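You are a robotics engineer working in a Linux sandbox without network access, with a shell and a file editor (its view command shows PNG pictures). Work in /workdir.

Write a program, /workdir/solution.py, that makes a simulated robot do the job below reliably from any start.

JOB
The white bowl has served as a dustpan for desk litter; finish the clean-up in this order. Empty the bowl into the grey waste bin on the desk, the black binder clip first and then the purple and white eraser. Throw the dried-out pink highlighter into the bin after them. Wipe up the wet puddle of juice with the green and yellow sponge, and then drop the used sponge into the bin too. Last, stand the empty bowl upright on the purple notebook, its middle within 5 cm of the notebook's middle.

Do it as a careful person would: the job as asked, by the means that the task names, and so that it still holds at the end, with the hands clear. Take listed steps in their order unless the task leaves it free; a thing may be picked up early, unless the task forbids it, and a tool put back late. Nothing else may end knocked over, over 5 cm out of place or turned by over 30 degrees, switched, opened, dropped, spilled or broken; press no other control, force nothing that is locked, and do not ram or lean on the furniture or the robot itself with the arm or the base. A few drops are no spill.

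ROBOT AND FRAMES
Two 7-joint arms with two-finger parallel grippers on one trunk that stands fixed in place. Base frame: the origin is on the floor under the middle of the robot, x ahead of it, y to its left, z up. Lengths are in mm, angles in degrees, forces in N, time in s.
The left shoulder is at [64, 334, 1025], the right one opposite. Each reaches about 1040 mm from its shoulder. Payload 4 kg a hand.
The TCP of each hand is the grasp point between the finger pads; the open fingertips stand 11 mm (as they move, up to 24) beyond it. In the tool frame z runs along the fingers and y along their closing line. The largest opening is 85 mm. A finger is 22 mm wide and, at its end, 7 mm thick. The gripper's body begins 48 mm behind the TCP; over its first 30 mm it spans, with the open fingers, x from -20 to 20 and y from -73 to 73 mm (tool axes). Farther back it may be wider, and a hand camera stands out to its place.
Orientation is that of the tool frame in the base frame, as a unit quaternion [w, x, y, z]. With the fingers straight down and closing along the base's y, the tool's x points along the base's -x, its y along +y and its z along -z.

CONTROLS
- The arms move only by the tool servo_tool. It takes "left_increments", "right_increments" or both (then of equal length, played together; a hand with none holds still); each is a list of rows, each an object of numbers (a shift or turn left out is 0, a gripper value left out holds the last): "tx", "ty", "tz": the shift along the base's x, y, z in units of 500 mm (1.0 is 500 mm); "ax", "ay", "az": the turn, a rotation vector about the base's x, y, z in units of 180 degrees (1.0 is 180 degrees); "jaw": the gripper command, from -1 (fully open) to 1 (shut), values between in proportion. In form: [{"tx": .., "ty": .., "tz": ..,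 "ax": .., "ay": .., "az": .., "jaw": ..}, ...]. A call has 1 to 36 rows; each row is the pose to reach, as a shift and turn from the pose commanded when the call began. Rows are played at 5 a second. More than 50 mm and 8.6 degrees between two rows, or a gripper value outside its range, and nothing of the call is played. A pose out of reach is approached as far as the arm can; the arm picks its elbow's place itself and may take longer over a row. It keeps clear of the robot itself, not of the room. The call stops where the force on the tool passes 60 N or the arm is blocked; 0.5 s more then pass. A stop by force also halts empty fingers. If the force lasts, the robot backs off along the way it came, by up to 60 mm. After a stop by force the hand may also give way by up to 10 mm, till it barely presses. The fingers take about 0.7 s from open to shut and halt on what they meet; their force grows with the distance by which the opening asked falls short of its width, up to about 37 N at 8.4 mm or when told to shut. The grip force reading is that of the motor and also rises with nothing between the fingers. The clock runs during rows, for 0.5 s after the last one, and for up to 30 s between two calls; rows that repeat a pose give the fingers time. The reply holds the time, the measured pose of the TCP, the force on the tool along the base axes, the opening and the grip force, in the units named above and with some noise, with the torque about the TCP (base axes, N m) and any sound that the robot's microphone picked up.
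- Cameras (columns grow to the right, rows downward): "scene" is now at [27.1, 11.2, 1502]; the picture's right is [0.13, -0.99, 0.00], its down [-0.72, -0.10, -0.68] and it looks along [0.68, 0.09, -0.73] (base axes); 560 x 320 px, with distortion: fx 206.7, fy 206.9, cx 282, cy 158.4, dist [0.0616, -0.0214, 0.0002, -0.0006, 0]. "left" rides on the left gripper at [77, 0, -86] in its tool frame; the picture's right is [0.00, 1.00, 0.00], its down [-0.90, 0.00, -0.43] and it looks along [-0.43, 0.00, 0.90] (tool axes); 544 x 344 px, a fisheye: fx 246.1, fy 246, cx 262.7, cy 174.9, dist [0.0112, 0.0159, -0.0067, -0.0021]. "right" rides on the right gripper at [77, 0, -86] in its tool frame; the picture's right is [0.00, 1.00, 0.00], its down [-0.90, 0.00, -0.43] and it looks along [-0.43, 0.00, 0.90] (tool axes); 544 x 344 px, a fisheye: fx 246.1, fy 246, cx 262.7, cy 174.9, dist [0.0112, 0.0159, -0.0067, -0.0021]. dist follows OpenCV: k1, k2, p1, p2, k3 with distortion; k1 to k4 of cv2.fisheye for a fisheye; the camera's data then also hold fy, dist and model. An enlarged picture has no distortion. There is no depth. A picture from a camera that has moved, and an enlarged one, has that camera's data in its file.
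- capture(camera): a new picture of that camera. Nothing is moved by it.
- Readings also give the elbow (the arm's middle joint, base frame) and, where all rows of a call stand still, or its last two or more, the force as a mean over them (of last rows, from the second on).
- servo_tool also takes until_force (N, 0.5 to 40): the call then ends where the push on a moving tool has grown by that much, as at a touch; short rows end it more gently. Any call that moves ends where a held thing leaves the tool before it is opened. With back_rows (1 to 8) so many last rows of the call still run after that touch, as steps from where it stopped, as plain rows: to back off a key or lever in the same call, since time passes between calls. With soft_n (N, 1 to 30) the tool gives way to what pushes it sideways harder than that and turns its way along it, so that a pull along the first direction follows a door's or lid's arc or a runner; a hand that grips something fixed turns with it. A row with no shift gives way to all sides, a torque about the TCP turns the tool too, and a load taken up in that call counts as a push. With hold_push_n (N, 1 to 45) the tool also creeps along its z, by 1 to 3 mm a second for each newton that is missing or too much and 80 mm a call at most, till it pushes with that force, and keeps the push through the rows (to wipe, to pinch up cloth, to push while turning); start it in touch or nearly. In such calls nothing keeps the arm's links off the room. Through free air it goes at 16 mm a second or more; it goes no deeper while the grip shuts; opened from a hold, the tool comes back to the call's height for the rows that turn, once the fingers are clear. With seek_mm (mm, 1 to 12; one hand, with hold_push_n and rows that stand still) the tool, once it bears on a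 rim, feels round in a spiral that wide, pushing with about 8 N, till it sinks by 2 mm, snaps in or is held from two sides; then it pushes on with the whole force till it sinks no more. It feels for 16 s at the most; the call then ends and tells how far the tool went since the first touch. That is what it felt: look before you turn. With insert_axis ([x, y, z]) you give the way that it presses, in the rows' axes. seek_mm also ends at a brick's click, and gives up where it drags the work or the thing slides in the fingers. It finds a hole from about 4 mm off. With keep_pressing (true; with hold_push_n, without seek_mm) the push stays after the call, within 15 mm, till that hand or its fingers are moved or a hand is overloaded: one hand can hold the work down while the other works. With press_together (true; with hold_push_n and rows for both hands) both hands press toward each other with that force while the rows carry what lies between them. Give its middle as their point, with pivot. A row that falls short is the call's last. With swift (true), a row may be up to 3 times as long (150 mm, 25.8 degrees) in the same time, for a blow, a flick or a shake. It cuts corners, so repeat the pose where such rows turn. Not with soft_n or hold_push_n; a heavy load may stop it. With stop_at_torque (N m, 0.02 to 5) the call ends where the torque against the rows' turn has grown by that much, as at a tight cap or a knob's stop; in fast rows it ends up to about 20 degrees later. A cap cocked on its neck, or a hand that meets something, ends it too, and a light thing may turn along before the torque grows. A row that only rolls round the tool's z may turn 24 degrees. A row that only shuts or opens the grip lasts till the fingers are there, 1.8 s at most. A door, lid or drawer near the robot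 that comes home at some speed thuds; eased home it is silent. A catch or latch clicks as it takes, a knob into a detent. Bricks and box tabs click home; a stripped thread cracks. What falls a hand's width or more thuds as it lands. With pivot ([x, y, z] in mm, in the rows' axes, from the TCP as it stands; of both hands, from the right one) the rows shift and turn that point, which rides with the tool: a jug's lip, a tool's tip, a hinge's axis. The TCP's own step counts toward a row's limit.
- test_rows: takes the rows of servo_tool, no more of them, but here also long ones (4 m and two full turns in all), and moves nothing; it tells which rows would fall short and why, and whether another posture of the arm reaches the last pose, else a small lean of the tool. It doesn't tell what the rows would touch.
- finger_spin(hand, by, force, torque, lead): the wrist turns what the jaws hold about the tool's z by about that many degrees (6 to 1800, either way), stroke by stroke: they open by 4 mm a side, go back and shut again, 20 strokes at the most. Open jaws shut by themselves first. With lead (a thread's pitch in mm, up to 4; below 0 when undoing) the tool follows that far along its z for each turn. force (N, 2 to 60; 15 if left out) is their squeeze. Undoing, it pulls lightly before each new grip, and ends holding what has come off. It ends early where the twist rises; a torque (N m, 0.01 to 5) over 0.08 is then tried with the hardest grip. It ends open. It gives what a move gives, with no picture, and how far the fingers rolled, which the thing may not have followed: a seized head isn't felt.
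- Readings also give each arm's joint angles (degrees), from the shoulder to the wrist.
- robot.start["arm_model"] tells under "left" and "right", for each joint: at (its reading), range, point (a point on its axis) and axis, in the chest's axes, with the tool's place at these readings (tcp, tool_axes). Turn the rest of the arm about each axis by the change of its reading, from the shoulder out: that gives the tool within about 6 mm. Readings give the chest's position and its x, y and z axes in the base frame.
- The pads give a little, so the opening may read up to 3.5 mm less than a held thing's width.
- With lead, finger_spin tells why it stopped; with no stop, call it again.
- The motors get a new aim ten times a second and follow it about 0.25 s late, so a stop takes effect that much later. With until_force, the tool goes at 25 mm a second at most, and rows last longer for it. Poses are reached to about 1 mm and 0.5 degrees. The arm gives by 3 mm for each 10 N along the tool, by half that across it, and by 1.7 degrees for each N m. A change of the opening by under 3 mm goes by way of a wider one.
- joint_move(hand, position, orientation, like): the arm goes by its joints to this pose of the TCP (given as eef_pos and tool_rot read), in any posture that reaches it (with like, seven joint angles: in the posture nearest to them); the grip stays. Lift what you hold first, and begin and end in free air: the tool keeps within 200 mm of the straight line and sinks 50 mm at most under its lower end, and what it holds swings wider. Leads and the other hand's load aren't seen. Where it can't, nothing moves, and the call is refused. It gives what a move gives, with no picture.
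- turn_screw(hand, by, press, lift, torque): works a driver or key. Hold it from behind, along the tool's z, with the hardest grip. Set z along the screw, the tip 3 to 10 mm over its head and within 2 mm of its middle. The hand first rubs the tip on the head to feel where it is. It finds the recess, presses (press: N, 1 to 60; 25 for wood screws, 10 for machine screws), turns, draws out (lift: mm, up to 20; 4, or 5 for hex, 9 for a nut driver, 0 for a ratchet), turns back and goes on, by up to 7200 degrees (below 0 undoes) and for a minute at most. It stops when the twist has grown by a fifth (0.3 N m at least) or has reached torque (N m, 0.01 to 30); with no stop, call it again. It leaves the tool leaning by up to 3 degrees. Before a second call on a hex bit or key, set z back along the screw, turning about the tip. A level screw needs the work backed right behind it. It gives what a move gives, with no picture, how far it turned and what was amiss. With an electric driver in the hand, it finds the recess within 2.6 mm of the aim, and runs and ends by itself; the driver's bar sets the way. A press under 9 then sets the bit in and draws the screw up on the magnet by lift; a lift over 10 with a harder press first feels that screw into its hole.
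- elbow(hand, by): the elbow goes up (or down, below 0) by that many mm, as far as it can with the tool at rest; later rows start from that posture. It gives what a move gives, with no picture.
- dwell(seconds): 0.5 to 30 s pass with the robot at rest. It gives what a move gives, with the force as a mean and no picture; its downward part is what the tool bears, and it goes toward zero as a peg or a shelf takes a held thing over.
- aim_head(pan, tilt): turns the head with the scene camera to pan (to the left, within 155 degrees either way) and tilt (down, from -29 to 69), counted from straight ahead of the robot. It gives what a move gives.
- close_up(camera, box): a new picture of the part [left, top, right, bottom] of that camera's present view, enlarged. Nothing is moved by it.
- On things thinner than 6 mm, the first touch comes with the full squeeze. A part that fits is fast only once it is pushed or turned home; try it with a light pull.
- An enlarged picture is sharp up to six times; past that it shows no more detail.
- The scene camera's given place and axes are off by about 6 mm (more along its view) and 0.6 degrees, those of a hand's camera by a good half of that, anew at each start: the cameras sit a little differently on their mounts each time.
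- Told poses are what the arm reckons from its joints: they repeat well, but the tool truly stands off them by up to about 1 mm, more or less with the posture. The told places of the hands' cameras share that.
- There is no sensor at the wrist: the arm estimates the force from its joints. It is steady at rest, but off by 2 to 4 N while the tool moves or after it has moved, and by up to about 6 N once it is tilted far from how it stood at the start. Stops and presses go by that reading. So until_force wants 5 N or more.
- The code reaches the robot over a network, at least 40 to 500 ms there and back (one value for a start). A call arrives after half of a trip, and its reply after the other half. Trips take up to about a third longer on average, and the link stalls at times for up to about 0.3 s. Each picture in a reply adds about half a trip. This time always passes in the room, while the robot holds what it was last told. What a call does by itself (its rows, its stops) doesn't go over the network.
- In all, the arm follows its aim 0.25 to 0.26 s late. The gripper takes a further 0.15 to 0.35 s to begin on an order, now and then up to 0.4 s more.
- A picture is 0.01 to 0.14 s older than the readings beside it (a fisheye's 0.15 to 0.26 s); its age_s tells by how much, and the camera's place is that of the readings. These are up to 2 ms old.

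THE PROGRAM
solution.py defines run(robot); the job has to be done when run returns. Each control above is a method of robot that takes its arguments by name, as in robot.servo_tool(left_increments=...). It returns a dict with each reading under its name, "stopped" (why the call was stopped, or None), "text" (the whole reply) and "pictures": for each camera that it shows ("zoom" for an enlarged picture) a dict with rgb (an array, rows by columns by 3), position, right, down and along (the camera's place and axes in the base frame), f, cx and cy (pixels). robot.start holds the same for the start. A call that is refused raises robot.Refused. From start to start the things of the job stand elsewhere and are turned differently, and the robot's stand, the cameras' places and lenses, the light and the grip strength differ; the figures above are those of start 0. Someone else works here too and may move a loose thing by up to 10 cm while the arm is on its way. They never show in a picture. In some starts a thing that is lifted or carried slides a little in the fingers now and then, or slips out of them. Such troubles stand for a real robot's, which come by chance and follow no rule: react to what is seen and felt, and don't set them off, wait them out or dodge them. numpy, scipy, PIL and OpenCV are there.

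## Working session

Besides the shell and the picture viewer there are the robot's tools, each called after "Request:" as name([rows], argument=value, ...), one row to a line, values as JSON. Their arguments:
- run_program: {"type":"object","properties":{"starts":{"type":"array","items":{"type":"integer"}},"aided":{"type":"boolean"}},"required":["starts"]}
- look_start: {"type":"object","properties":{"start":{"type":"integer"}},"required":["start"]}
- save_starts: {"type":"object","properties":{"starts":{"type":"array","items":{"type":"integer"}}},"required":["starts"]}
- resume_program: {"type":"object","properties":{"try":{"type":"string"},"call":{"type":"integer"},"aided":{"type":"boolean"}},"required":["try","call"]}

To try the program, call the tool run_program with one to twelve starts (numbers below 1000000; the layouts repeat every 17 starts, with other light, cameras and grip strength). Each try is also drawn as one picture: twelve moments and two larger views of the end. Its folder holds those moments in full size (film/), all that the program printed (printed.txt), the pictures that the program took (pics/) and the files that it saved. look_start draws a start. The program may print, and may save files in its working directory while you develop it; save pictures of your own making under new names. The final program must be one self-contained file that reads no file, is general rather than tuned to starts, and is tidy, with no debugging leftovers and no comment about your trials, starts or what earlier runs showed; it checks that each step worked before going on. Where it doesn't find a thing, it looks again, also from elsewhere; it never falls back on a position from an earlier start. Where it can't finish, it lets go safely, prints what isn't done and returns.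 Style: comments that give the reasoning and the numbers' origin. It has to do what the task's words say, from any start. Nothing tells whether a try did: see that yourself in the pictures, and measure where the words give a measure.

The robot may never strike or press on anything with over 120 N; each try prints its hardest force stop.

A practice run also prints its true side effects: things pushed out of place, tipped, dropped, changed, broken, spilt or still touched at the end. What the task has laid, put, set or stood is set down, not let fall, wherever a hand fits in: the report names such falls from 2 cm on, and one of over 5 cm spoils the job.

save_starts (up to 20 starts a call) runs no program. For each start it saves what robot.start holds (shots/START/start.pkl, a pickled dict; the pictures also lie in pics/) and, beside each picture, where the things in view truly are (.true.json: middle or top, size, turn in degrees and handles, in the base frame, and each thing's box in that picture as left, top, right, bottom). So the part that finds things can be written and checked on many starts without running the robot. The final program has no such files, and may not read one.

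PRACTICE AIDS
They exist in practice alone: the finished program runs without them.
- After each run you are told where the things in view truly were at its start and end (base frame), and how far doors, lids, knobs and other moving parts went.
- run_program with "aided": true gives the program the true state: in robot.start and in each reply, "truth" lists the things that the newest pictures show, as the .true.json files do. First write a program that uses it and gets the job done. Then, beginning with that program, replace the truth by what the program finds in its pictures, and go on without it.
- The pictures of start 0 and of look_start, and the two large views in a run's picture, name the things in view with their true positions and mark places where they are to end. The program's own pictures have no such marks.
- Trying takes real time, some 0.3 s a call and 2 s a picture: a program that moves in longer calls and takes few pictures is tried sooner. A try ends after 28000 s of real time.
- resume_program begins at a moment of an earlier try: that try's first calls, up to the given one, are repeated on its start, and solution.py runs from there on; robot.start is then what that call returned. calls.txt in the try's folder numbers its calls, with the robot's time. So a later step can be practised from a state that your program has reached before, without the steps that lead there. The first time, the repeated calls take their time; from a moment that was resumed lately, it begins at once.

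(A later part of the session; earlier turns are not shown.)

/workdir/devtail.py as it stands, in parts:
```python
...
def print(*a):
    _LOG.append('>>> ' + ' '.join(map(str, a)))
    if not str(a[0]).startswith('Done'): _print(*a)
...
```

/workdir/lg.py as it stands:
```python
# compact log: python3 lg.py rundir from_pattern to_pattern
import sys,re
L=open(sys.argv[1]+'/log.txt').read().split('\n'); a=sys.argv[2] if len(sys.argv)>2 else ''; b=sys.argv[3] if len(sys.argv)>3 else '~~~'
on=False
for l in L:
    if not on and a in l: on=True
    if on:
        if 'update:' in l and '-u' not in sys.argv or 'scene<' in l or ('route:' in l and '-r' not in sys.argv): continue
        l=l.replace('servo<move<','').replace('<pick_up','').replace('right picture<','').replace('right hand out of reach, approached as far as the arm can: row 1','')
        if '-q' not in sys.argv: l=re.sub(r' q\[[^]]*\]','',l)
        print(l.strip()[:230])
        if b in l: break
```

Request:
run_program(starts=[327,340,343,346,347,349,350,352,353,354,355,356])

```text
start 327: the program ran to its end; ended at 292 s after 132 calls; force stops 0; side effects: none; picture: runs/033_start327/film.png
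truly, at the start (base frame, mm): binder clip middle [570.0, -121.0, 766.0], turned 0.0 degrees; waste bin middle [575.0, 150.0, 885.0], turned -90.0 degrees; eraser middle [575.0, -108.0, 770.0], turned -1.0 degrees; highlighter middle [649.0, -17.0, 758.0], turned -174.0 degrees; sponge middle [534.0, -275.0, 766.0]; cereal bowl middle [575.0, -120.0, 784.0], turned -90.0 degrees; notebook middle [525.0, 410.0, 756.0], turned -58.0 degrees
truly, at the end (base frame, mm): waste bin middle [575.0, 150.0, 885.0], turned -90.0 degrees; cereal bowl middle [523.0, 393.0, 797.0], turned -76.0 degrees; notebook middle [525.0, 410.0, 756.0], turned -58.0 degrees; left tempo fader middle [502.0, -758.0, 791.0], slid to 18.0 (shut 0.0, open 36.0); left play key middle [485.0, -782.0, 787.0], slid to -0.0 (shut 0.0, open 2.0); left pad mode key middle [503.0, -780.0, 787.0], slid to -0.0 (shut 0.0, open 2.0); left cue key middle [484.0, -808.0, 787.0], slid to -0.0 (shut 0.0, open 2.0)
truly, parts that move: platter turns from 0 (shut) to 360 (open) degrees: -0 at the start, -0 to -0 on the way, -0 at the end; tape stop key slides from 0 (shut) to 2 (open) mm: -0 at the start, -0 to -0 on the way, -0 at the end; tape rewind key slides from 0 (shut) to 2 (open) mm: -0 at the start, -0 to -0 on the way, -0 at the end; tape play key slides from 0 (shut) to 2 (open) mm: -0 at the start, -0 to -0 on the way, -0 at the end; speed switch slides from 0 (shut) to 30 (open) mm: 0 at the start, 0 to 0 on the way, 0 at the end; tape record key slides from 0 (shut) to 2 (open) mm: -0 at the start, -0 to -0 on the way, -0 at the end; tape recorder lid turns from 0 (shut) to 100 (open) degrees: -0 at the start, -0 to -0 on the way, -0 at the end; record player start key slides from 0 (shut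) to 2 (open) mm: -0 at the start, -0 to -0 on the way, -0 at the end
steps done 7 clock 291.9 cpu 15

start 340: the program ran to its end; ended at 276 s after 132 calls; force stops 0; side effects: none; picture: runs/033_start340/film.png
truly, at the start (base frame, mm): binder clip middle [494.0, -123.0, 766.0], turned -102.0 degrees; waste bin middle [525.0, 100.0, 885.0], turned -90.0 degrees; eraser middle [506.0, -130.0, 770.0], turned -103.0 degrees; highlighter middle [640.0, -130.0, 758.0], turned -90.0 degrees; sponge middle [476.0, -508.0, 766.0]; cereal bowl middle [494.0, -128.0, 784.0], turned 168.0 degrees; notebook middle [550.0, 412.0, 756.0], turned 160.0 degrees
truly, at the end (base frame, mm): waste bin middle [525.0, 100.0, 885.0], turned -90.0 degrees; cereal bowl middle [551.0, 407.0, 797.0], turned 169.0 degrees; notebook middle [550.0, 412.0, 756.0], turned 160.0 degrees; left tempo fader middle [452.0, -808.0, 791.0], slid to 18.0 (shut 0.0, open 36.0); left play key middle [435.0, -832.0, 787.0], slid to -0.0 (shut 0.0, open 2.0)
truly, parts that move: tape recorder lid turns from 0 (shut) to 100 (open) degrees: -0 at the start, -0 to -0 on the way, -0 at the end; tape stop key slides from 0 (shut) to 2 (open) mm: -0 at the start, -0 to -0 on the way, -0 at the end; tape rewind key slides from 0 (shut) to 2 (open) mm: -0 at the start, -0 to -0 on the way, -0 at the end; speed switch slides from 0 (shut) to 30 (open) mm: 0 at the start, 0 to 0 on the way, 0 at the end; tape play key slides from 0 (shut) to 2 (open) mm: -0 at the start, -0 to -0 on the way, -0 at the end; tape record key slides from 0 (shut) to 2 (open) mm: -0 at the start, -0 to -0 on the way, -0 at the end; platter turns from 0 (shut) to 360 (open) degrees: -0 at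 the start, -0 to -0 on the way, -0 at the end; top desk drawers desk drawer slides from 0 (shut) to 385 (open) mm: 0 at the start, 0 to 0 on the way, 0 at the end
steps done 7 clock 276.0 cpu 16

start 343: the program ran to its end; ended at 301 s after 134 calls; force stops 0; side effects: none; picture: runs/033_start343/film.png
truly, at the start (base frame, mm): binder clip middle [423.0, -138.0, 766.0], turned -179.0 degrees; waste bin middle [422.0, 141.0, 885.0], turned 4.0 degrees; eraser middle [418.0, -151.0, 770.0], turned 180.0 degrees; highlighter middle [590.0, -80.0, 758.0], turned -90.0 degrees; sponge middle [435.0, -387.0, 766.0]; cereal bowl middle [418.0, -139.0, 784.0], turned 91.0 degrees; notebook middle [461.0, 463.0, 756.0], turned 162.0 degrees
truly, at the end (base frame, mm): binder clip middle [487.0, 126.0, 762.0], turned -143.0 degrees; waste bin middle [422.0, 141.0, 885.0], turned 4.0 degrees; cereal bowl middle [453.0, 459.0, 797.0], turned -165.0 degrees; notebook middle [461.0, 463.0, 756.0], turned 162.0 degrees; left tempo fader middle [402.0, -758.0, 791.0], slid to 18.0 (shut 0.0, open 36.0); left play key middle [385.0, -782.0, 787.0], slid to -0.0 (shut 0.0, open 2.0); left deck first pad middle [419.0, -780.0, 787.0], slid to -0.0 (shut 0.0, open 2.0); left cue key middle [384.0, -808.0, 787.0], slid to -0.0 (shut 0.0, open 2.0); left deck second pad middle [418.0, -799.0, 787.0], slid to -0.0 (shut 0.0, open 2.0); left beat key middle [384.0, -834.0, 787.0], slid to -0.0 (shut 0.0, open 2.0); left deck third pad middle [418.0, -819.0, 787.0], slid to -0.0 (shut 0.0, open 2.0); left jog wheel middle [479.0, -802.0, 793.0], turned to -0.0 degrees (shut 0.0, open 360.0); left deck fourth pad middle [418.0, -838.0, 787.0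], slid to -0.0 (shut 0.0, open 2.0); crossfader middle [381.0, -871.0, 792.0], slid to 0.8 (shut 0.0, open 42.0)
truly, parts that move: tape rewind key slides from 0 (shut) to 2 (open) mm: -0 at the start, -0 to -0 on the way, -0 at the end; tape stop key slides from 0 (shut) to 2 (open) mm: -0 at the start, -0 to -0 on the way, -0 at the end; speed switch slides from 0 (shut) to 30 (open) mm: 0 at the start, 0 to 0 on the way, 0 at the end; tape play key slides from 0 (shut) to 2 (open) mm: -0 at the start, -0 to -0 on the way, -0 at the end; tape record key slides from 0 (shut) to 2 (open) mm: -0 at the start, -0 to -0 on the way, -0 at the end; record player start key slides from 0 (shut) to 2 (open) mm: -0 at the start, -0 to -0 on the way, -0 at the end; platter turns from 0 (shut) to 360 (open) degrees: -0 at the start, -0 to -0 on the way, -0 at the end; tape recorder lid turns from 0 (shut) to 100 (open) degrees: -0 at the start, -0 to -0 on the way, -0 at the end
steps done 7 clock 301.1 cpu 16

start 346: the program ran to its end; ended at 269 s after 135 calls; force stops 0; side effects: none; picture: runs/033_start346/film.png
truly, at the start (base frame, mm): binder clip middle [596.0, -149.0, 766.0], turned 26.0 degrees; waste bin middle [537.0, 136.0, 885.0], turned 78.0 degrees; eraser middle [595.0, -136.0, 770.0], turned 25.0 degrees; highlighter middle [454.0, -185.0, 758.0], turned -91.0 degrees; sponge middle [485.0, -526.0, 766.0]; cereal bowl middle [600.0, -146.0, 784.0], turned -64.0 degrees; notebook middle [581.0, 415.0, 756.0], turned -163.0 degrees
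truly, at the end (base frame, mm): waste bin middle [537.0, 136.0, 885.0], turned 78.0 degrees; cereal bowl middle [578.0, 410.0, 797.0], turned -51.0 degrees; notebook middle [581.0, 415.0, 756.0], turned -163.0 degrees
truly, parts that move: tape recorder lid turns from 0 (shut) to 100 (open) degrees: -0 at the start, -0 to -0 on the way, -0 at the end; platter turns from 0 (shut) to 360 (open) degrees: -0 at the start, -0 to -0 on the way, -0 at the end; tape stop key slides from 0 (shut) to 2 (open) mm: -0 at the start, -0 to -0 on the way, -0 at the end; tape rewind key slides from 0 (shut) to 2 (open) mm: -0 at the start, -0 to -0 on the way, -0 at the end; speed switch slides from 0 (shut) to 30 (open) mm: 0 at the start, 0 to 0 on the way, 0 at the end; tape play key slides from 0 (shut) to 2 (open) mm: -0 at the start, -0 to -0 on the way, -0 at the end; tape record key slides from 0 (shut) to 2 (open) mm: -0 at the start, -0 to -0 on the way, -0 at the end; record player start key slides from 0 (shut) to 2 (open) mm: -0 at the start, -0 to -0 on the way, -0 at the end
steps done 7 clock 268.5 cpu 15

start 347: the program ran to its end; ended at 330 s after 140 calls; force stops 0; side effects: none; picture: runs/033_start347/film.png
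truly, at the start (base frame, mm): binder clip middle [506.0, -141.0, 766.0], turned 59.0 degrees; waste bin middle [525.0, 100.0, 885.0], turned -90.0 degrees; eraser middle [498.0, -130.0, 770.0], turned 58.0 degrees; highlighter middle [640.0, -130.0, 758.0], turned -90.0 degrees; sponge middle [611.0, -496.0, 766.0]; cereal bowl middle [508.0, -136.0, 784.0], turned -31.0 degrees; notebook middle [564.0, 368.0, 756.0], turned 5.0 degrees
truly, at the end (base frame, mm): waste bin middle [525.0, 100.0, 885.0], turned -90.0 degrees; cereal bowl middle [564.0, 362.0, 797.0], turned -32.0 degrees; notebook middle [564.0, 368.0, 756.0], turned 5.0 degrees; left tempo fader middle [452.0, -808.0, 791.0], slid to 18.0 (shut 0.0, open 36.0); left play key middle [435.0, -832.0, 787.0], slid to -0.0 (shut 0.0, open 2.0)
truly, parts that move: tape stop key slides from 0 (shut) to 2 (open) mm: -0 at the start, -0 to -0 on the way, -0 at the end; tape recorder lid turns from 0 (shut) to 100 (open) degrees: -0 at the start, -0 to -0 on the way, -0 at the end; tape rewind key slides from 0 (shut) to 2 (open) mm: -0 at the start, -0 to -0 on the way, -0 at the end; speed switch slides from 0 (shut) to 30 (open) mm: 0 at the start, 0 to 0 on the way, 0 at the end; tape play key slides from 0 (shut) to 2 (open) mm: -0 at the start, -0 to -0 on the way, -0 at the end; tape record key slides from 0 (shut) to 2 (open) mm: -0 at the start, -0 to -0 on the way, -0 at the end; platter turns from 0 (shut) to 360 (open) degrees: -0 at the start, -0 to -0 on the way, -0 at the end; record player start key slides from 0 (shut) to 2 (open) mm: -0 at the start, -0 to -0 on the way, -0 at the end
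steps done 7 clock 329.9 cpu 16

start 349: the program ran to its end; ended at 309 s after 136 calls; force stops 0; side effects: none; picture: runs/033_start349/film.png
truly, at the start (base frame, mm): binder clip middle [530.0, -70.0, 766.0], turned 83.0 degrees; waste bin middle [496.0, 183.0, 885.0], turned -80.0 degrees; eraser middle [518.0, -64.0, 770.0], turned 82.0 degrees; highlighter middle [640.0, -80.0, 758.0], turned -90.0 degrees; sponge middle [442.0, -219.0, 766.0]; cereal bowl middle [530.0, -65.0, 784.0], turned -7.0 degrees; notebook middle [470.0, 455.0, 756.0], turned 4.0 degrees
truly, at the end (base frame, mm): waste bin middle [496.0, 183.0, 885.0], turned -80.0 degrees; cereal bowl middle [466.0, 446.0, 797.0], turned -157.0 degrees; notebook middle [470.0, 455.0, 756.0], turned 4.0 degrees; left tempo fader middle [452.0, -758.0, 791.0], slid to 18.0 (shut 0.0, open 36.0); left play key middle [435.0, -782.0, 787.0], slid to -0.0 (shut 0.0, open 2.0); left pad mode key middle [453.0, -780.0, 787.0], slid to -0.0 (shut 0.0, open 2.0); left cue key middle [434.0, -808.0, 787.0], slid to -0.0 (shut 0.0, open 2.0); left deck first pad middle [469.0, -780.0, 787.0], slid to -0.0 (shut 0.0, open 2.0); left deck second pad middle [468.0, -799.0, 787.0], slid to -0.0 (shut 0.0, open 2.0); left beat key middle [434.0, -834.0, 787.0], slid to -0.0 (shut 0.0, open 2.0); left deck third pad middle [468.0, -819.0, 787.0], slid to -0.0 (shut 0.0, open 2.0)
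truly, parts that move: tape stop key slides from 0 (shut) to 2 (open) mm: -0 at the start, -0 to -0 on the way, -0 at the end; tape recorder lid turns from 0 (shut) to 100 (open) degrees: -0 at the start, -0 to -0 on the way, -0 at the end; tape rewind key slides from 0 (shut) to 2 (open) mm: -0 at the start, -0 to -0 on the way, -0 at the end; tape play key slides from 0 (shut) to 2 (open) mm: -0 at the start, -0 to -0 on the way, -0 at the end; tape record key slides from 0 (shut) to 2 (open) mm: -0 at the start, -0 to -0 on the way, -0 at the end; speed switch slides from 0 (shut) to 30 (open) mm: 0 at the start, 0 to 0 on the way, 0 at the end; top desk drawers desk drawer slides from 0 (shut) to 385 (open) mm: 0 at the start, 0 to 0 on the way, 0 at the end; platter turns from 0 (shut) to 360 (open) degrees: -0 at the start, -0 to -0 on the way, -0 at the end
steps done 7 clock 308.9 cpu 16

start 350: the program ran to its end; ended at 317 s after 160 calls; force stops 0; side effects: none; picture: runs/033_start350/film.png
truly, at the start (base frame, mm): binder clip middle [543.0, -155.0, 766.0], turned -81.0 degrees; waste bin middle [525.0, 126.0, 885.0], turned -95.0 degrees; eraser middle [556.0, -158.0, 770.0], turned -82.0 degrees; highlighter middle [690.0, -130.0, 758.0], turned -90.0 degrees; sponge middle [528.0, -465.0, 766.0]; cereal bowl middle [544.0, -160.0, 784.0], turned -171.0 degrees; notebook middle [574.0, 396.0, 756.0], turned 73.0 degrees
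truly, at the end (base frame, mm): waste bin middle [525.0, 126.0, 885.0], turned -95.0 degrees; cereal bowl middle [572.0, 405.0, 797.0], turned -171.0 degrees; notebook middle [574.0, 396.0, 756.0], turned 73.0 degrees
truly, parts that move: tape play key slides from 0 (shut) to 2 (open) mm: -0 at the start, -0 to -0 on the way, -0 at the end; tape stop key slides from 0 (shut) to 2 (open) mm: -0 at the start, -0 to -0 on the way, -0 at the end; tape rewind key slides from 0 (shut) to 2 (open) mm: -0 at the start, -0 to -0 on the way, -0 at the end; speed switch slides from 0 (shut) to 30 (open) mm: 0 at the start, 0 to 0 on the way, 0 at the end; tape record key slides from 0 (shut) to 2 (open) mm: -0 at the start, -0 to -0 on the way, -0 at the end; platter turns from 0 (shut) to 360 (open) degrees: -0 at the start, -0 to -0 on the way, -0 at the end; tape recorder lid turns from 0 (shut) to 100 (open) degrees: -0 at the start, -0 to -0 on the way, -0 at the end; record player start key slides from 0 (shut) to 2 (open) mm: -0 at the start, -0 to -0 on the way, -0 at the end
Trying again: the left arm was stopped on its way
Trying again: the left arm was stopped on its way
Trying again: the left arm was stopped on its way
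Trying again: the left arm was stopped on its way
The left arm stays where it is: the left arm was stopped on its way
steps done 7 clock 317.2 cpu 17

start 352: the program ran to its end; ended at 350 s after 137 calls; force stops 0; side effects: none; picture: runs/033_start352/film.png
truly, at the start (base frame, mm): binder clip middle [517.0, -188.0, 766.0], turned -83.0 degrees; waste bin middle [487.0, 81.0, 885.0], turned -103.0 degrees; eraser middle [530.0, -191.0, 770.0], turned -84.0 degrees; highlighter middle [640.0, -180.0, 758.0], turned -90.0 degrees; sponge middle [469.0, -438.0, 766.0]; cereal bowl middle [518.0, -193.0, 784.0], turned -173.0 degrees; notebook middle [607.0, 408.0, 756.0], turned -161.0 degrees
truly, at the end (base frame, mm): waste bin middle [487.0, 81.0, 885.0], turned -103.0 degrees; cereal bowl middle [606.0, 408.0, 797.0], turned -157.0 degrees; notebook middle [607.0, 408.0, 756.0], turned -161.0 degrees
truly, parts that move: tape recorder lid turns from 0 (shut) to 100 (open) degrees: -0 at the start, -0 to -0 on the way, -0 at the end; tape stop key slides from 0 (shut) to 2 (open) mm: -0 at the start, -0 to -0 on the way, -0 at the end; tape rewind key slides from 0 (shut) to 2 (open) mm: -0 at the start, -0 to -0 on the way, -0 at the end; tape play key slides from 0 (shut) to 2 (open) mm: -0 at the start, -0 to -0 on the way, -0 at the end; tape record key slides from 0 (shut) to 2 (open) mm: -0 at the start, -0 to -0 on the way, -0 at the end; speed switch slides from 0 (shut) to 30 (open) mm: 0 at the start, 0 to 0 on the way, 0 at the end; platter turns from 0 (shut) to 360 (open) degrees: -0 at the start, -0 to -0 on the way, -0 at the end; record player start key slides from 0 (shut) to 2 (open) mm: -0 at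 the start, -0 to -0 on the way, -0 at the end
steps done 7 clock 349.2 cpu 16

start 353: the program ran to its end; ended at 273 s after 135 calls; force stops 0; side effects: none; picture: runs/033_start353/film.png
truly, at the start (base frame, mm): binder clip middle [570.0, -171.0, 766.0], turned 0.0 degrees; waste bin middle [537.0, 154.0, 885.0], turned -178.0 degrees; eraser middle [575.0, -158.0, 770.0], turned -1.0 degrees; highlighter middle [531.0, -61.0, 758.0], turned -169.0 degrees; sponge middle [517.0, -511.0, 766.0]; cereal bowl middle [575.0, -170.0, 784.0], turned -90.0 degrees; notebook middle [590.0, 475.0, 756.0], turned -130.0 degrees
truly, at the end (base frame, mm): waste bin middle [537.0, 154.0, 885.0], turned -178.0 degrees; cereal bowl middle [588.0, 463.0, 797.0], turned -60.0 degrees; notebook middle [590.0, 475.0, 756.0], turned -130.0 degrees
truly, parts that move: tape stop key slides from 0 (shut) to 2 (open) mm: -0 at the start, -0 to -0 on the way, -0 at the end; tape rewind key slides from 0 (shut) to 2 (open) mm: -0 at the start, -0 to -0 on the way, -0 at the end; platter turns from 0 (shut) to 360 (open) degrees: -0 at the start, -0 to -0 on the way, -0 at the end; tape play key slides from 0 (shut) to 2 (open) mm: -0 at the start, -0 to -0 on the way, -0 at the end; tape record key slides from 0 (shut) to 2 (open) mm: -0 at the start, -0 to -0 on the way, -0 at the end; tape recorder lid turns from 0 (shut) to 100 (open) degrees: -0 at the start, -0 to -0 on the way, -0 at the end; speed switch slides from 0 (shut) to 30 (open) mm: 0 at the start, 0 to 0 on the way, 0 at the end; record player start key slides from 0 (shut) to 2 (open) mm: -0 at the start, -0 to -0 on the way, -0 at the end
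steps done 7 clock 272.8 cpu 15

start 354: the program ran to its end; ended at 266 s after 133 calls; force stops 0; side effects: none; picture: runs/033_start354/film.png
truly, at the start (base frame, mm): binder clip middle [523.0, -136.0, 766.0], turned -55.0 degrees; waste bin middle [575.0, 100.0, 885.0], turned -90.0 degrees; eraser middle [536.0, -133.0, 770.0], turned -56.0 degrees; highlighter middle [690.0, -130.0, 758.0], turned -90.0 degrees; sponge middle [478.0, -567.0, 766.0]; cereal bowl middle [526.0, -140.0, 784.0], turned -145.0 degrees; notebook middle [636.0, 465.0, 756.0], turned -173.0 degrees
truly, at the end (base frame, mm): waste bin middle [575.0, 100.0, 885.0], turned -90.0 degrees; cereal bowl middle [629.0, 461.0, 797.0], turned -132.0 degrees; notebook middle [636.0, 465.0, 756.0], turned -173.0 degrees
truly, parts that move: tape stop key slides from 0 (shut) to 2 (open) mm: -0 at the start, -0 to -0 on the way, -0 at the end; tape rewind key slides from 0 (shut) to 2 (open) mm: -0 at the start, -0 to -0 on the way, -0 at the end; tape play key slides from 0 (shut) to 2 (open) mm: -0 at the start, -0 to -0 on the way, -0 at the end; speed switch slides from 0 (shut) to 30 (open) mm: 0 at the start, 0 to 0 on the way, 0 at the end; tape record key slides from 0 (shut) to 2 (open) mm: -0 at the start, -0 to -0 on the way, -0 at the end; tape recorder lid turns from 0 (shut) to 100 (open) degrees: -0 at the start, -0 to -0 on the way, -0 at the end; platter turns from 0 (shut) to 360 (open) degrees: -0 at the start, -0 to -0 on the way, -0 at the end; record player start key slides from 0 (shut) to 2 (open) mm: -0 at the start, -0 to -0 on the way, -0 at the end
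steps done 7 clock 266.4 cpu 16

start 355: the program ran to its end; ended at 284 s after 127 calls; force stops 0; side effects: none; picture: runs/033_start355/film.png
truly, at the start (base frame, mm): binder clip middle [526.0, -125.0, 766.0], turned 1.0 degrees; waste bin middle [489.0, 120.0, 885.0], turned 102.0 degrees; eraser middle [531.0, -112.0, 770.0], turned 0.0 degrees; highlighter middle [640.0, -130.0, 758.0], turned -90.0 degrees; sponge middle [542.0, -540.0, 766.0]; cereal bowl middle [531.0, -124.0, 784.0], turned -89.0 degrees; notebook middle [549.0, 450.0, 756.0], turned -161.0 degrees
truly, at the end (base frame, mm): waste bin middle [489.0, 120.0, 885.0], turned 102.0 degrees; cereal bowl middle [556.0, 454.0, 797.0], turned -76.0 degrees; notebook middle [549.0, 450.0, 756.0], turned -161.0 degrees; left tempo fader middle [452.0, -808.0, 791.0], slid to 18.0 (shut 0.0, open 36.0); left play key middle [435.0, -832.0, 787.0], slid to -0.0 (shut 0.0, open 2.0); left pad mode key middle [453.0, -830.0, 787.0], slid to -0.0 (shut 0.0, open 2.0)
truly, parts that move: tape stop key slides from 0 (shut) to 2 (open) mm: -0 at the start, -0 to -0 on the way, -0 at the end; tape recorder lid turns from 0 (shut) to 100 (open) degrees: -0 at the start, -0 to -0 on the way, -0 at the end; tape rewind key slides from 0 (shut) to 2 (open) mm: -0 at the start, -0 to -0 on the way, -0 at the end; tape play key slides from 0 (shut) to 2 (open) mm: -0 at the start, -0 to -0 on the way, -0 at the end; tape record key slides from 0 (shut) to 2 (open) mm: -0 at the start, -0 to -0 on the way, -0 at the end; speed switch slides from 0 (shut) to 30 (open) mm: 0 at the start, 0 to 0 on the way, 0 at the end; platter turns from 0 (shut) to 360 (open) degrees: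 -0 at the start, -0 to -0 on the way, -0 at the end; record player start key slides from 0 (shut) to 2 (open) mm: -0 at the start, -0 to -0 on the way, -0 at the end
steps done 7 clock 283.8 cpu 15

start 356: the program ran to its end; ended at 274 s after 135 calls; force stops 0; side effects: none; picture: runs/033_start356/film.png
truly, at the start (base frame, mm): binder clip middle [559.0, -141.0, 766.0], turned -173.0 degrees; waste bin middle [540.0, 149.0, 885.0], turned 94.0 degrees; eraser middle [556.0, -154.0, 770.0], turned -174.0 degrees; highlighter middle [647.0, -29.0, 758.0], turned 175.0 degrees; sponge middle [556.0, -554.0, 766.0]; cereal bowl middle [554.0, -142.0, 784.0], turned 97.0 degrees; notebook middle [529.0, 426.0, 756.0], turned -12.0 degrees
truly, at the end (base frame, mm): waste bin middle [540.0, 149.0, 885.0], turned 94.0 degrees; cereal bowl middle [533.0, 419.0, 797.0], turned 109.0 degrees; notebook middle [529.0, 426.0, 756.0], turned -12.0 degrees
truly, parts that move: tape stop key slides from 0 (shut) to 2 (open) mm: -0 at the start, -0 to -0 on the way, -0 at the end; tape rewind key slides from 0 (shut) to 2 (open) mm: -0 at the start, -0 to -0 on the way, -0 at the end; tape play key slides from 0 (shut) to 2 (open) mm: -0 at the start, -0 to -0 on the way, -0 at the end; tape record key slides from 0 (shut) to 2 (open) mm: -0 at the start, -0 to -0 on the way, -0 at the end; tape recorder lid turns from 0 (shut) to 100 (open) degrees: -0 at the start, -0 to -0 on the way, -0 at the end; speed switch slides from 0 (shut) to 30 (open) mm: 0 at the start, 0 to 0 on the way, 0 at the end; platter turns from 0 (shut) to 360 (open) degrees: -0 at the start, -0 to -0 on the way, -0 at the end; record player start key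 slides from 0 (shut) to 2 (open) mm: -0 at the start, -0 to -0 on the way, -0 at the end
steps done 7 clock 274.3 cpu 15
```

```bash
cd /workdir && python3 lg.py runs/033_start350 "Done: drop the sponge" "~~~" -r -q | cut -c1-330 | head -60; for f in runs/033*/log.txt; do echo -n "$(dirname $f | cut -c6-) "; grep -E "^ *[0-9]+ t[0-9]+ l (servo<move<pick_up|grip<pick_up|servo<move<go<hold_over|servo<move<stand_bowl)" $f | sed -E 's/.* pos\[[^ ]* [^ ]* ([^]]*)\] (w[^ ]*) (f[^ ]*) F\[[^ ]* [^ ]* ([^]]*)\].*/z\1 \2 F\4|/' | tr '\n' ' '; echo; done | cut -c1-200
```

```text
>>> Done: drop the sponge into the bin
route: [300 -620 1150 -140 0.0 0.0] gaps [389 321 122 329]
111 t222 r go n19  pos[300 -619 1150] w84.7 f0 F[1.0 -2.2 -1.4] q[-15.4 9.5 44 79 -6.6 94 98] e[129 -357 1439]
route: [538 -116 1078 90 0.0 14.0] gaps [247 253 56 255]
112 t226 l go<look_at<views n15  pos[538 -116 1078] w85.0 f0 F[2.5 -2.1 -2.8] q[38 45 -0.1 36 -11.0 91 51] e[297 154 1324]
113 pic#43 left picture<look_at<views<first<search
locate: bowl [543 -162] a0
best_grasp: [479 -162 791 96 -31 -21] gaps [6.0 inf 156 59]
route: [429 -197 871 96 -31 -21] gaps [83 53 78 107]
114 t229 l go<approach n9  pos[429 -197 871] w36.8 f0 F[0.9 -0.4 -2.8] q[79 63 22 47 17.4 80 12.9] e[140 -38 1213]
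116 pic#45 left picture<approach
locate: bowl [543 -161] a0
best_grasp: [479 -161 791 96 -31 -21] gaps [6.0 inf 156 57]
117 t235 l pick_up n14 {'until_force': 8.0} pos[479 -161 791] w36.8 f0 F[-0.1 -1.4 -3.4] q[74 66 22 56 18.6 66 11.4] e[169 -40 1193]
118 t236 l grip n3  pos[479 -161 791] w15.0 f38 F[1.9 -0.8 -3.5] q[74 66 22 56 18.4 66 11.6] e[170 -40 1193]
119 t238 l pick_up n5  pos[479 -161 851] w15.0 f38 F[-0.1 0.7 -6.3] q[74 62 21 54 18.8 73 14.8] e[168 -26 1221]
121 pic#47 left picture<hold_over_notebook<stand_bowl
route: [479 -161 1135 96 -37 -13.7] [497 443 1135 96 -31 -21] [501 394 854 96 -31 -21] gaps [63 inf 38 82]
122 t243 l go<hold_over_notebook<stand_bowl n20  pos[487 127 1134] w14.7 f38 F[1.1 -0.6 -7.8] q[71 10.9 28 91 34 69 30] e[93 254 1437]
123 t248 l go<hold_over_notebook<stand_bowl n20  pos[500 399 882] w14.7 f37 F[0.9 -0.2 -6.1] q[48 30 55 134 34 -4.2 46] e[210 177 1387]
124 t249 l go<hold_over_notebook<stand_bowl n3  pos[502 393 854] w14.7 f38 F[-0.5 0.0 -6.2] q[48 36 55 136 32 -11.2 45] e[237 147 1360]
125 t253 l go<hold_over_notebook<stand_bowl n0 {'by': 200} pos[502 393 854] w14.7 f37 F[1.7 -0.9 -5.7] q[22 28 18.1 135 -58 -18.8 137] e[245 261 1396] left hand out of reach, approached as far as the arm can: row 1
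127 pic#49 left picture<hold_over_notebook<stand_bowl
128 t258 l stand_bowl n20 {'until_force': 5} pos[502 394 804] w14.7 f37 F[0.6 -0.1 -4.7] q[12.1 37 6.0 137 -44 -30 121] e[307 282 1362] stopped in row 20 (left hand): the force on the tool changed by as much as was asked; the comm
129 t260 l grip<stand_bowl n3  pos[502 393 803] w36.4 f0 F[-0.5 -1.3 -5.0] q[13.5 37 7.2 136 -46 -29 122] e[307 276 1362]
130 t263 l stand_bowl n9  pos[467 369 910] w36.4 f0 F[2.0 -0.7 -4.2] q[38 15.7 28 137 -98 -18.7 174] e[156 263 1429]
route: [568 441 1061 96 0.0 14.0] gaps [140 inf 28 100]
131 t264 l go<look_at<stand_bowl n8  pos[468 370 911] w85.0 f0 F[0.2 -0.2 -3.5] q[35 15.2 25 136 -98 -19.4 175] e[156 270 1430] left hand out of reach, approached as far as the arm can: row 1 (row 1: joint 7 at its end (1 is at th
>>> Trying again: the left arm was stopped on its way
route: [300 -620 1150 -140 0.0 0.0] gaps [389 inf 449 329]
132 t265 r go n3  pos[300 -620 1150] w84.7 f0 F[0.8 -1.3 0.2] q[-15.6 9.6 44 79 -6.7 94 99] e[130 -357 1439]
route: [494 408 1078 66 7.0 12.1] gaps [143 inf 30 100]
133 t266 l go<look_at<views n12  pos[468 370 911] w85.0 f0 F[0.6 -0.6 -3.5] q[22 14.5 9.5 136 -97 -24 174] e[161 295 1432] left hand out of reach, approached as far as the arm can: row 1 (row 1: joint 7 at its end (1 is at the sho
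>>> Trying again: the left arm was stopped on its way
route: [300 -620 1150 -140 0.0 0.0] gaps [389 inf 449 329]
134 t268 r go n3  pos[300 -620 1150] w84.7 f0 F[0.5 -1.6 0.2] q[-15.6 9.6 44 79 -6.7 94 99] e[130 -357 1439]
route: [494 408 1078 66 7.0 12.1] gaps [143 inf 30 100]
135 t269 l go<look_at<views n12  pos[468 370 911] w85.0 f0 F[0.4 -0.2 -4.3] q[22 14.5 9.6 136 -97 -24 174] e[161 295 1432] left hand out of reach, approached as far as the arm can: row 1 (row 1: joint 7 at its end (1 is at the sho
>>> Trying again: the left arm was stopped on its way
route: [300 -620 1150 -140 0.0 0.0] gaps [389 inf 449 329]
136 t270 r go n3  pos[301 -620 1150] w84.7 f0 F[0.4 -0.6 -1.5] q[-15.4 9.7 44 79 -6.6 94 98] e[131 -357 1439]
route: [494 408 1078 66 7.0 12.1] gaps [143 inf 30 100]
137 t271 l go<look_at<views n12  pos[468 370 911] w85.0 f0 F[1.9 -0.7 -4.9] q[22 14.5 9.6 136 -97 -24 174] e[161 295 1432] left hand out of reach, approached as far as the arm can: row 1 (row 1: joint 7 at its end (1 is at the sho
>>> Trying again: the left arm was stopped on its way
route: [300 -620 1150 -140 0.0 0.0] gaps [389 inf 449 329]
138 t272 r go n3  pos[300 -620 1150] w84.7 f0 F[1.3 -0.9 -1.3] q[-15.4 9.6 44 79 -6.5 94 98] e[130 -357 1439]
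route: [412 443 1135 156 -12.1 7.0] [429 396 1078 156 -12.1 7.0] gaps [141 inf 31 100]
139 t280 l go<look_at<views n16  pos[429 396 1078] w85.0 f0 F[1.8 0.3 -3.4] q[-68 57 -123 99 -126 -98 156] e[179 660 1258]
140 t282 l go<look_at<views<first<search n0 {'by': 200} pos[430 397 1079] w85.0 f0 F[0.8 -1.1 -2.4] q[-80 40 -108 99 -142 -80 175] e[94 594 1351] left hand out of reach, approached as far as the arm can: row 1
141 pic#50 left picture<look_at<views<first<search
locate: bowl [568 390] a0
best_grasp: [504 390 804 267 -32 10.5] gaps [19.7 inf 127 24]
route: [452 407 888 267 -32 10.5] gaps [101 64 104 48]
142 t286 l go<approach n19  pos[451 406 888] w36.4 f0 F[-0.7 -0.3 -2.2] q[-74 29 -59 135 -139 -4.0 78] e[107 526 1394]
143 t287 l go<approach n0 {'by': 200} pos[451 406 888] w36.4 f0 F[-1.1 -0.5 -3.3] q[-74 29 -59 135 -139 -4.0 78] e[107 526 1394] left hand out of reach, approached as far as the arm can: row 1
145 pic#52 left picture<approach
locate: bowl [572 390] a0
best_grasp: [508 390 804 267 -32 10.5] gaps [19.7 inf 127 24]
146 t293 l pick_up n13 {'until_force': 8.0} pos[508 390 803] w36.4 f0 F[0.5 -3.0 -4.1] q[-38 38 -22 132 -148 15.8 83] e[258 491 1359]
147 t296 l grip n3  pos[508 390 804] w13.6 f37 F[0.3 0.2 -4.0] q[-38 37 -22 132 -148 14.8 82] e[256 491 1361]
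033_start327 z791 w36.3 F-0.2| z791 w15.8 F-1.4| z851 w16.5 F-3.2| z1136 w16.5 F-2.7| z854 w16.5 F-3.8| z854 w16.5 F-3.3| z804 w15.8 F-2.1| z910 w36.3 F-0.4| 
033_start340 z790 w36.0 F1.2| z790 w14.4 F0.1| z851 w14.4 F-2.7| z1135 w14.0 F-3.1| z854 w14.0 F-3.1| z803 w14.0 F-1.7| z912 w35.6 F-0.7| 
033_start343 z791 w36.4 F-0.9| z790 w15.1 F-0.2| z853 w15.1 F-4.4| z1134 w15.1 F-3.4| z882 w15.1 F-3.1| z855 w15.1 F-3.0| z803 w15.1 F-3.5| z912 w36.4 F-0.5| 
033_start346 z791 w36.3 F0.8| z792 w12.9 F0.7| z851 w12.9 F-3.1| z1134 w12.9 F-3.3| z855 w12.9 F-2.2| z854 w12.9 F-2.4| z804 w12.6 F-1.4| z912 w35.9 F-0.1| 
033_start347 z791 w35.6 F1.0| z791 w14.8 F0.4| z851 w14.8 F-4.7| z1135 w14.3 F-4.6| z854 w14.3 F-5.0| z854 w14.3 F-5.0| z803 w14.0 F-2.9| z910 w35.6 F-1.2| 
033_start349 z791 w35.6 F-1.5| z790 w12.4 F-1.6| z852 w12.4 F-4.4| z1135 w12.4 F-3.7| z1135 w11.3 F-3.8| z855 w11.3 F-4.8| z803 w11.3 F-2.8| z912 w36.1 F-2.0| 
033_start350 z791 w36.8 F-3.4| z791 w15.0 F-3.5| z851 w15.0 F-6.3| z1134 w14.7 F-7.8| z882 w14.7 F-6.1| z854 w14.7 F-6.2| z804 w14.7 F-4.7| z910 w36.4 F-4.2| z803 w36.4 F-4.1| z804 w13.6 F-4.0| z863 w
033_start352 z791 w36.5 F2.1| z791 w14.1 F2.1| z852 w14.1 F-1.9| z1135 w14.4 F-1.5| z855 w14.4 F-1.0| z854 w14.4 F-0.5| z804 w14.4 F-1.0| z912 w35.9 F3.0| 
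033_start353 z791 w36.5 F1.2| z791 w15.2 F3.0| z852 w17.5 F-2.4| z1134 w17.5 F-2.4| z910 w17.5 F-2.3| z854 w17.5 F-2.3| z806 w17.2 F-1.4| z912 w36.0 F0.1| 
033_start354 z791 w36.4 F0.4| z791 w15.3 F-0.7| z851 w15.3 F-3.8| z1135 w15.0 F-3.7| z854 w15.0 F-3.3| z854 w15.0 F-3.2| z803 w15.0 F-2.4| z912 w36.4 F-1.1| 
033_start355 z791 w35.6 F-2.8| z791 w13.6 F-3.3| z852 w13.6 F-5.0| z1134 w13.6 F-5.1| z883 w13.6 F-4.2| z854 w13.6 F-5.3| z801 w13.6 F-2.9| z910 w36.0 F-2.0| 
033_start356 z791 w36.3 F0.9| z791 w13.7 F3.2| z851 w13.7 F-0.5| z1135 w13.7 F-1.4| z910 w13.7 F-1.1| z854 w13.7 F-2.0| z805 w13.7 F-0.8| z911 w35.9 F1.0| 
```

```bash
cd /workdir && for f in runs/033*/log.txt; do echo "$(dirname $f | cut -c6-) $(grep -E "route:" $f | grep -B0 '854 ' | tail -1 | cut -c1-120)"; grep -E "^ *[0-9]+ t[0-9]+ l (grip<pick_up|grip<stand_bowl|servo<move<stand_bowl n9|servo<move<go<look_at<stand)" $f | head -4| sed -E 's/.* (q\[[^]]*\]).*/\1/' | tr '\n' ' '; echo; done | cut -c1-200; echo; python3 - <<'EOF'
import glob,re,numpy as np
# least joint 6 and greatest |joint 7| per arm over all recent runs
for d in sorted(glob.glob('/workdir/runs/0[23][36]_*/log.txt')):
    o={}
    for l in open(d):
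        m=re.match(r'\s*\d+ t\d+ ([lr]) (\S+) .* q\[([^]]*)\]',l)
        if m: o.setdefault(m[1],[]).append((np.array(m[3].split(),float),m[2]))
    q=np.array([a for a,_ in o['r']]); k=q[:,5].argmin()
    if q[k,5]<22 or abs(q[:,[0,2,4,6]]).max()>168: print(d[14:26],'r min j6 %.0f'%q[k,5],o['r'][k][1],'max',abs(q).max(axis=0))
EOF
```

```text
033_start327       route: [516 -116 1135 96 -34 -17.8] [441 427 1135 111 -24 -28] [462 382 854 111 -24 -28] gaps [63 inf 36 82]
q[70 63 19.5 64 23 60 11.4] q[24 36 8.0 135 103 30 -50] q[28 16.7 3.2 133 64 39 -10.5] q[-40 19.3 -24 84 -6.1 75 89] 
033_start340       route: [437 -160 1135 120 -31 -12.5] [492 373 1135 120 -28 -16.0] [492 373 854 120 -28 -16.0] gaps [63 inf 34 87]
q[78 61 22 67 13.8 59 -13.4] q[35 38 38 136 13.8 -14.8 38] q[60 18.0 60 135 14.9 9.0 41] q[-11.2 22 17.6 79 -20 80 91] 
033_start343       route: [366 -172 1135 120 -30 -11.7] [499 415 1135 225 12.8 -25] [499 415 854 225 23 -23] gaps [63 inf 53 87]
q[89 61 31 70 4.5 59 -13.5] q[5.3 52 3.9 82 19.1 71 -58] q[7.5 46 4.0 71 17.5 88 -54] q[-0.8 4.8 3.0 100 12.5 68 -45] 
033_start346       route: [531 -147 1135 93 -35 -6.9] [506 443 1135 108 -28 -18.4] [511 393 854 108 -28 -18.4] gaps [63 inf 33 86]
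q[72 61 27 68 12.1 47 19.3] q[34 40 38 134 9.2 -13.5 55] q[57 21 59 133 10.7 8.3 58] q[-15.1 24 11.5 75 -18.8 81 101] 
033_start347       route: [442 -138 1135 96 -34 -17.1] [489 411 1135 96 -31 -21] [495 361 854 96 -31 -21] gaps [63 inf 33 82]
q[73 61 10.8 67 30 64 0.9] q[31 38 22 137 -40 -23 110] q[79 35 82 137 -60 11.6 132] q[12.6 39 62 66 -44 102 124] 
033_start349       route: [481 -111 1135 135 -30 -15.6] [486 513 1135 345 -5.5 25] [486 513 854 345 8.3 31] gaps [63 inf 13.8 87]
q[73 64 29 62 5.5 65 -15.3] q[-30 54 11.4 77 -28 79 -113] q[-32 50 13.1 64 -26 96 -117] q[-3.2 34 22 59 -6.8 101 -143] 
033_start350       route: [509 402 854 267 -32 10.5] gaps [63 inf 106 86]
q[74 66 22 56 18.4 66 11.6] q[13.5 37 7.2 136 -46 -29 122] q[38 15.7 28 137 -98 -18.7 174] q[35 15.2 25 136 -98 -19.4 175] 
033_start352       route: [455 -207 1135 105 -35 -4.2] [548 377 1135 120 -28 -16.0] [548 377 854 120 -28 -16.0] gaps [63 inf 37 87]
q[78 62 25 64 11.8 53 1.0] q[29 39 32 126 5.5 -7.1 47] q[47 22 48 126 8.1 11.8 48] q[-17.8 29 5.7 67 -16.8 83 85] 
033_start353       route: [515 -148 1135 80 -35 -12.6] [525 504 1135 111 -24 -28] [527 454 854 111 -24 -28] gaps [63 inf 21 82]
q[75 62 26 70 18.4 47 24] q[15.4 39 17.0 126 111 19.8 -43] q[21 20 15.6 126 65 28 4.3] q[-43 33 -29 64 1.6 83 87] 
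033_start354       route: [474 -174 1135 120 -34 -8.3] [584 414 1135 135 -23 -23] [584 414 854 135 -23 -23] gaps [63 inf 37 87]
q[77 65 30 58 5.7 62 -5.8] q[29 44 36 114 3.1 5.8 36] q[41 30 45 114 7.4 22 35] q[-25 37 0.8 54 -14.4 88 71] 
033_start355       route: [471 -140 1135 108 -32 -14.8] [499 473 1135 123 -22 -25] [498 423 854 123 -22 -25] gaps [63 inf 33 86]
q[78 64 31 64 6.3 60 6.8] q[17.0 37 14.8 130 108 19.1 -55] q[20.0 17.4 10.0 128 59 30 -5.3] q[-44 28 -27 72 -1.5 80 77] 
033_start356       route: [488 -144 1135 95 -37 -13.3] [444 502 1135 111 -24 -28] [471 405 854 111 -24 -28] gaps [63 inf 28 82]
q[72 64 16.9 59 24 65 8.9] q[26 37 17.3 135 112 24 -55] q[35 16.7 17.2 133 64 33 -5.8] q[-34 21 -12.5 80 -9.5 78 94] 

026_start324 r min j6 26 servo<move<pick_up max [ 99.  63.  72. 115.  47. 110. 175.]
026_start325 r min j6 25 servo<move<pick_up max [ 69.  54.  81. 116.  28. 106. 175.]
```

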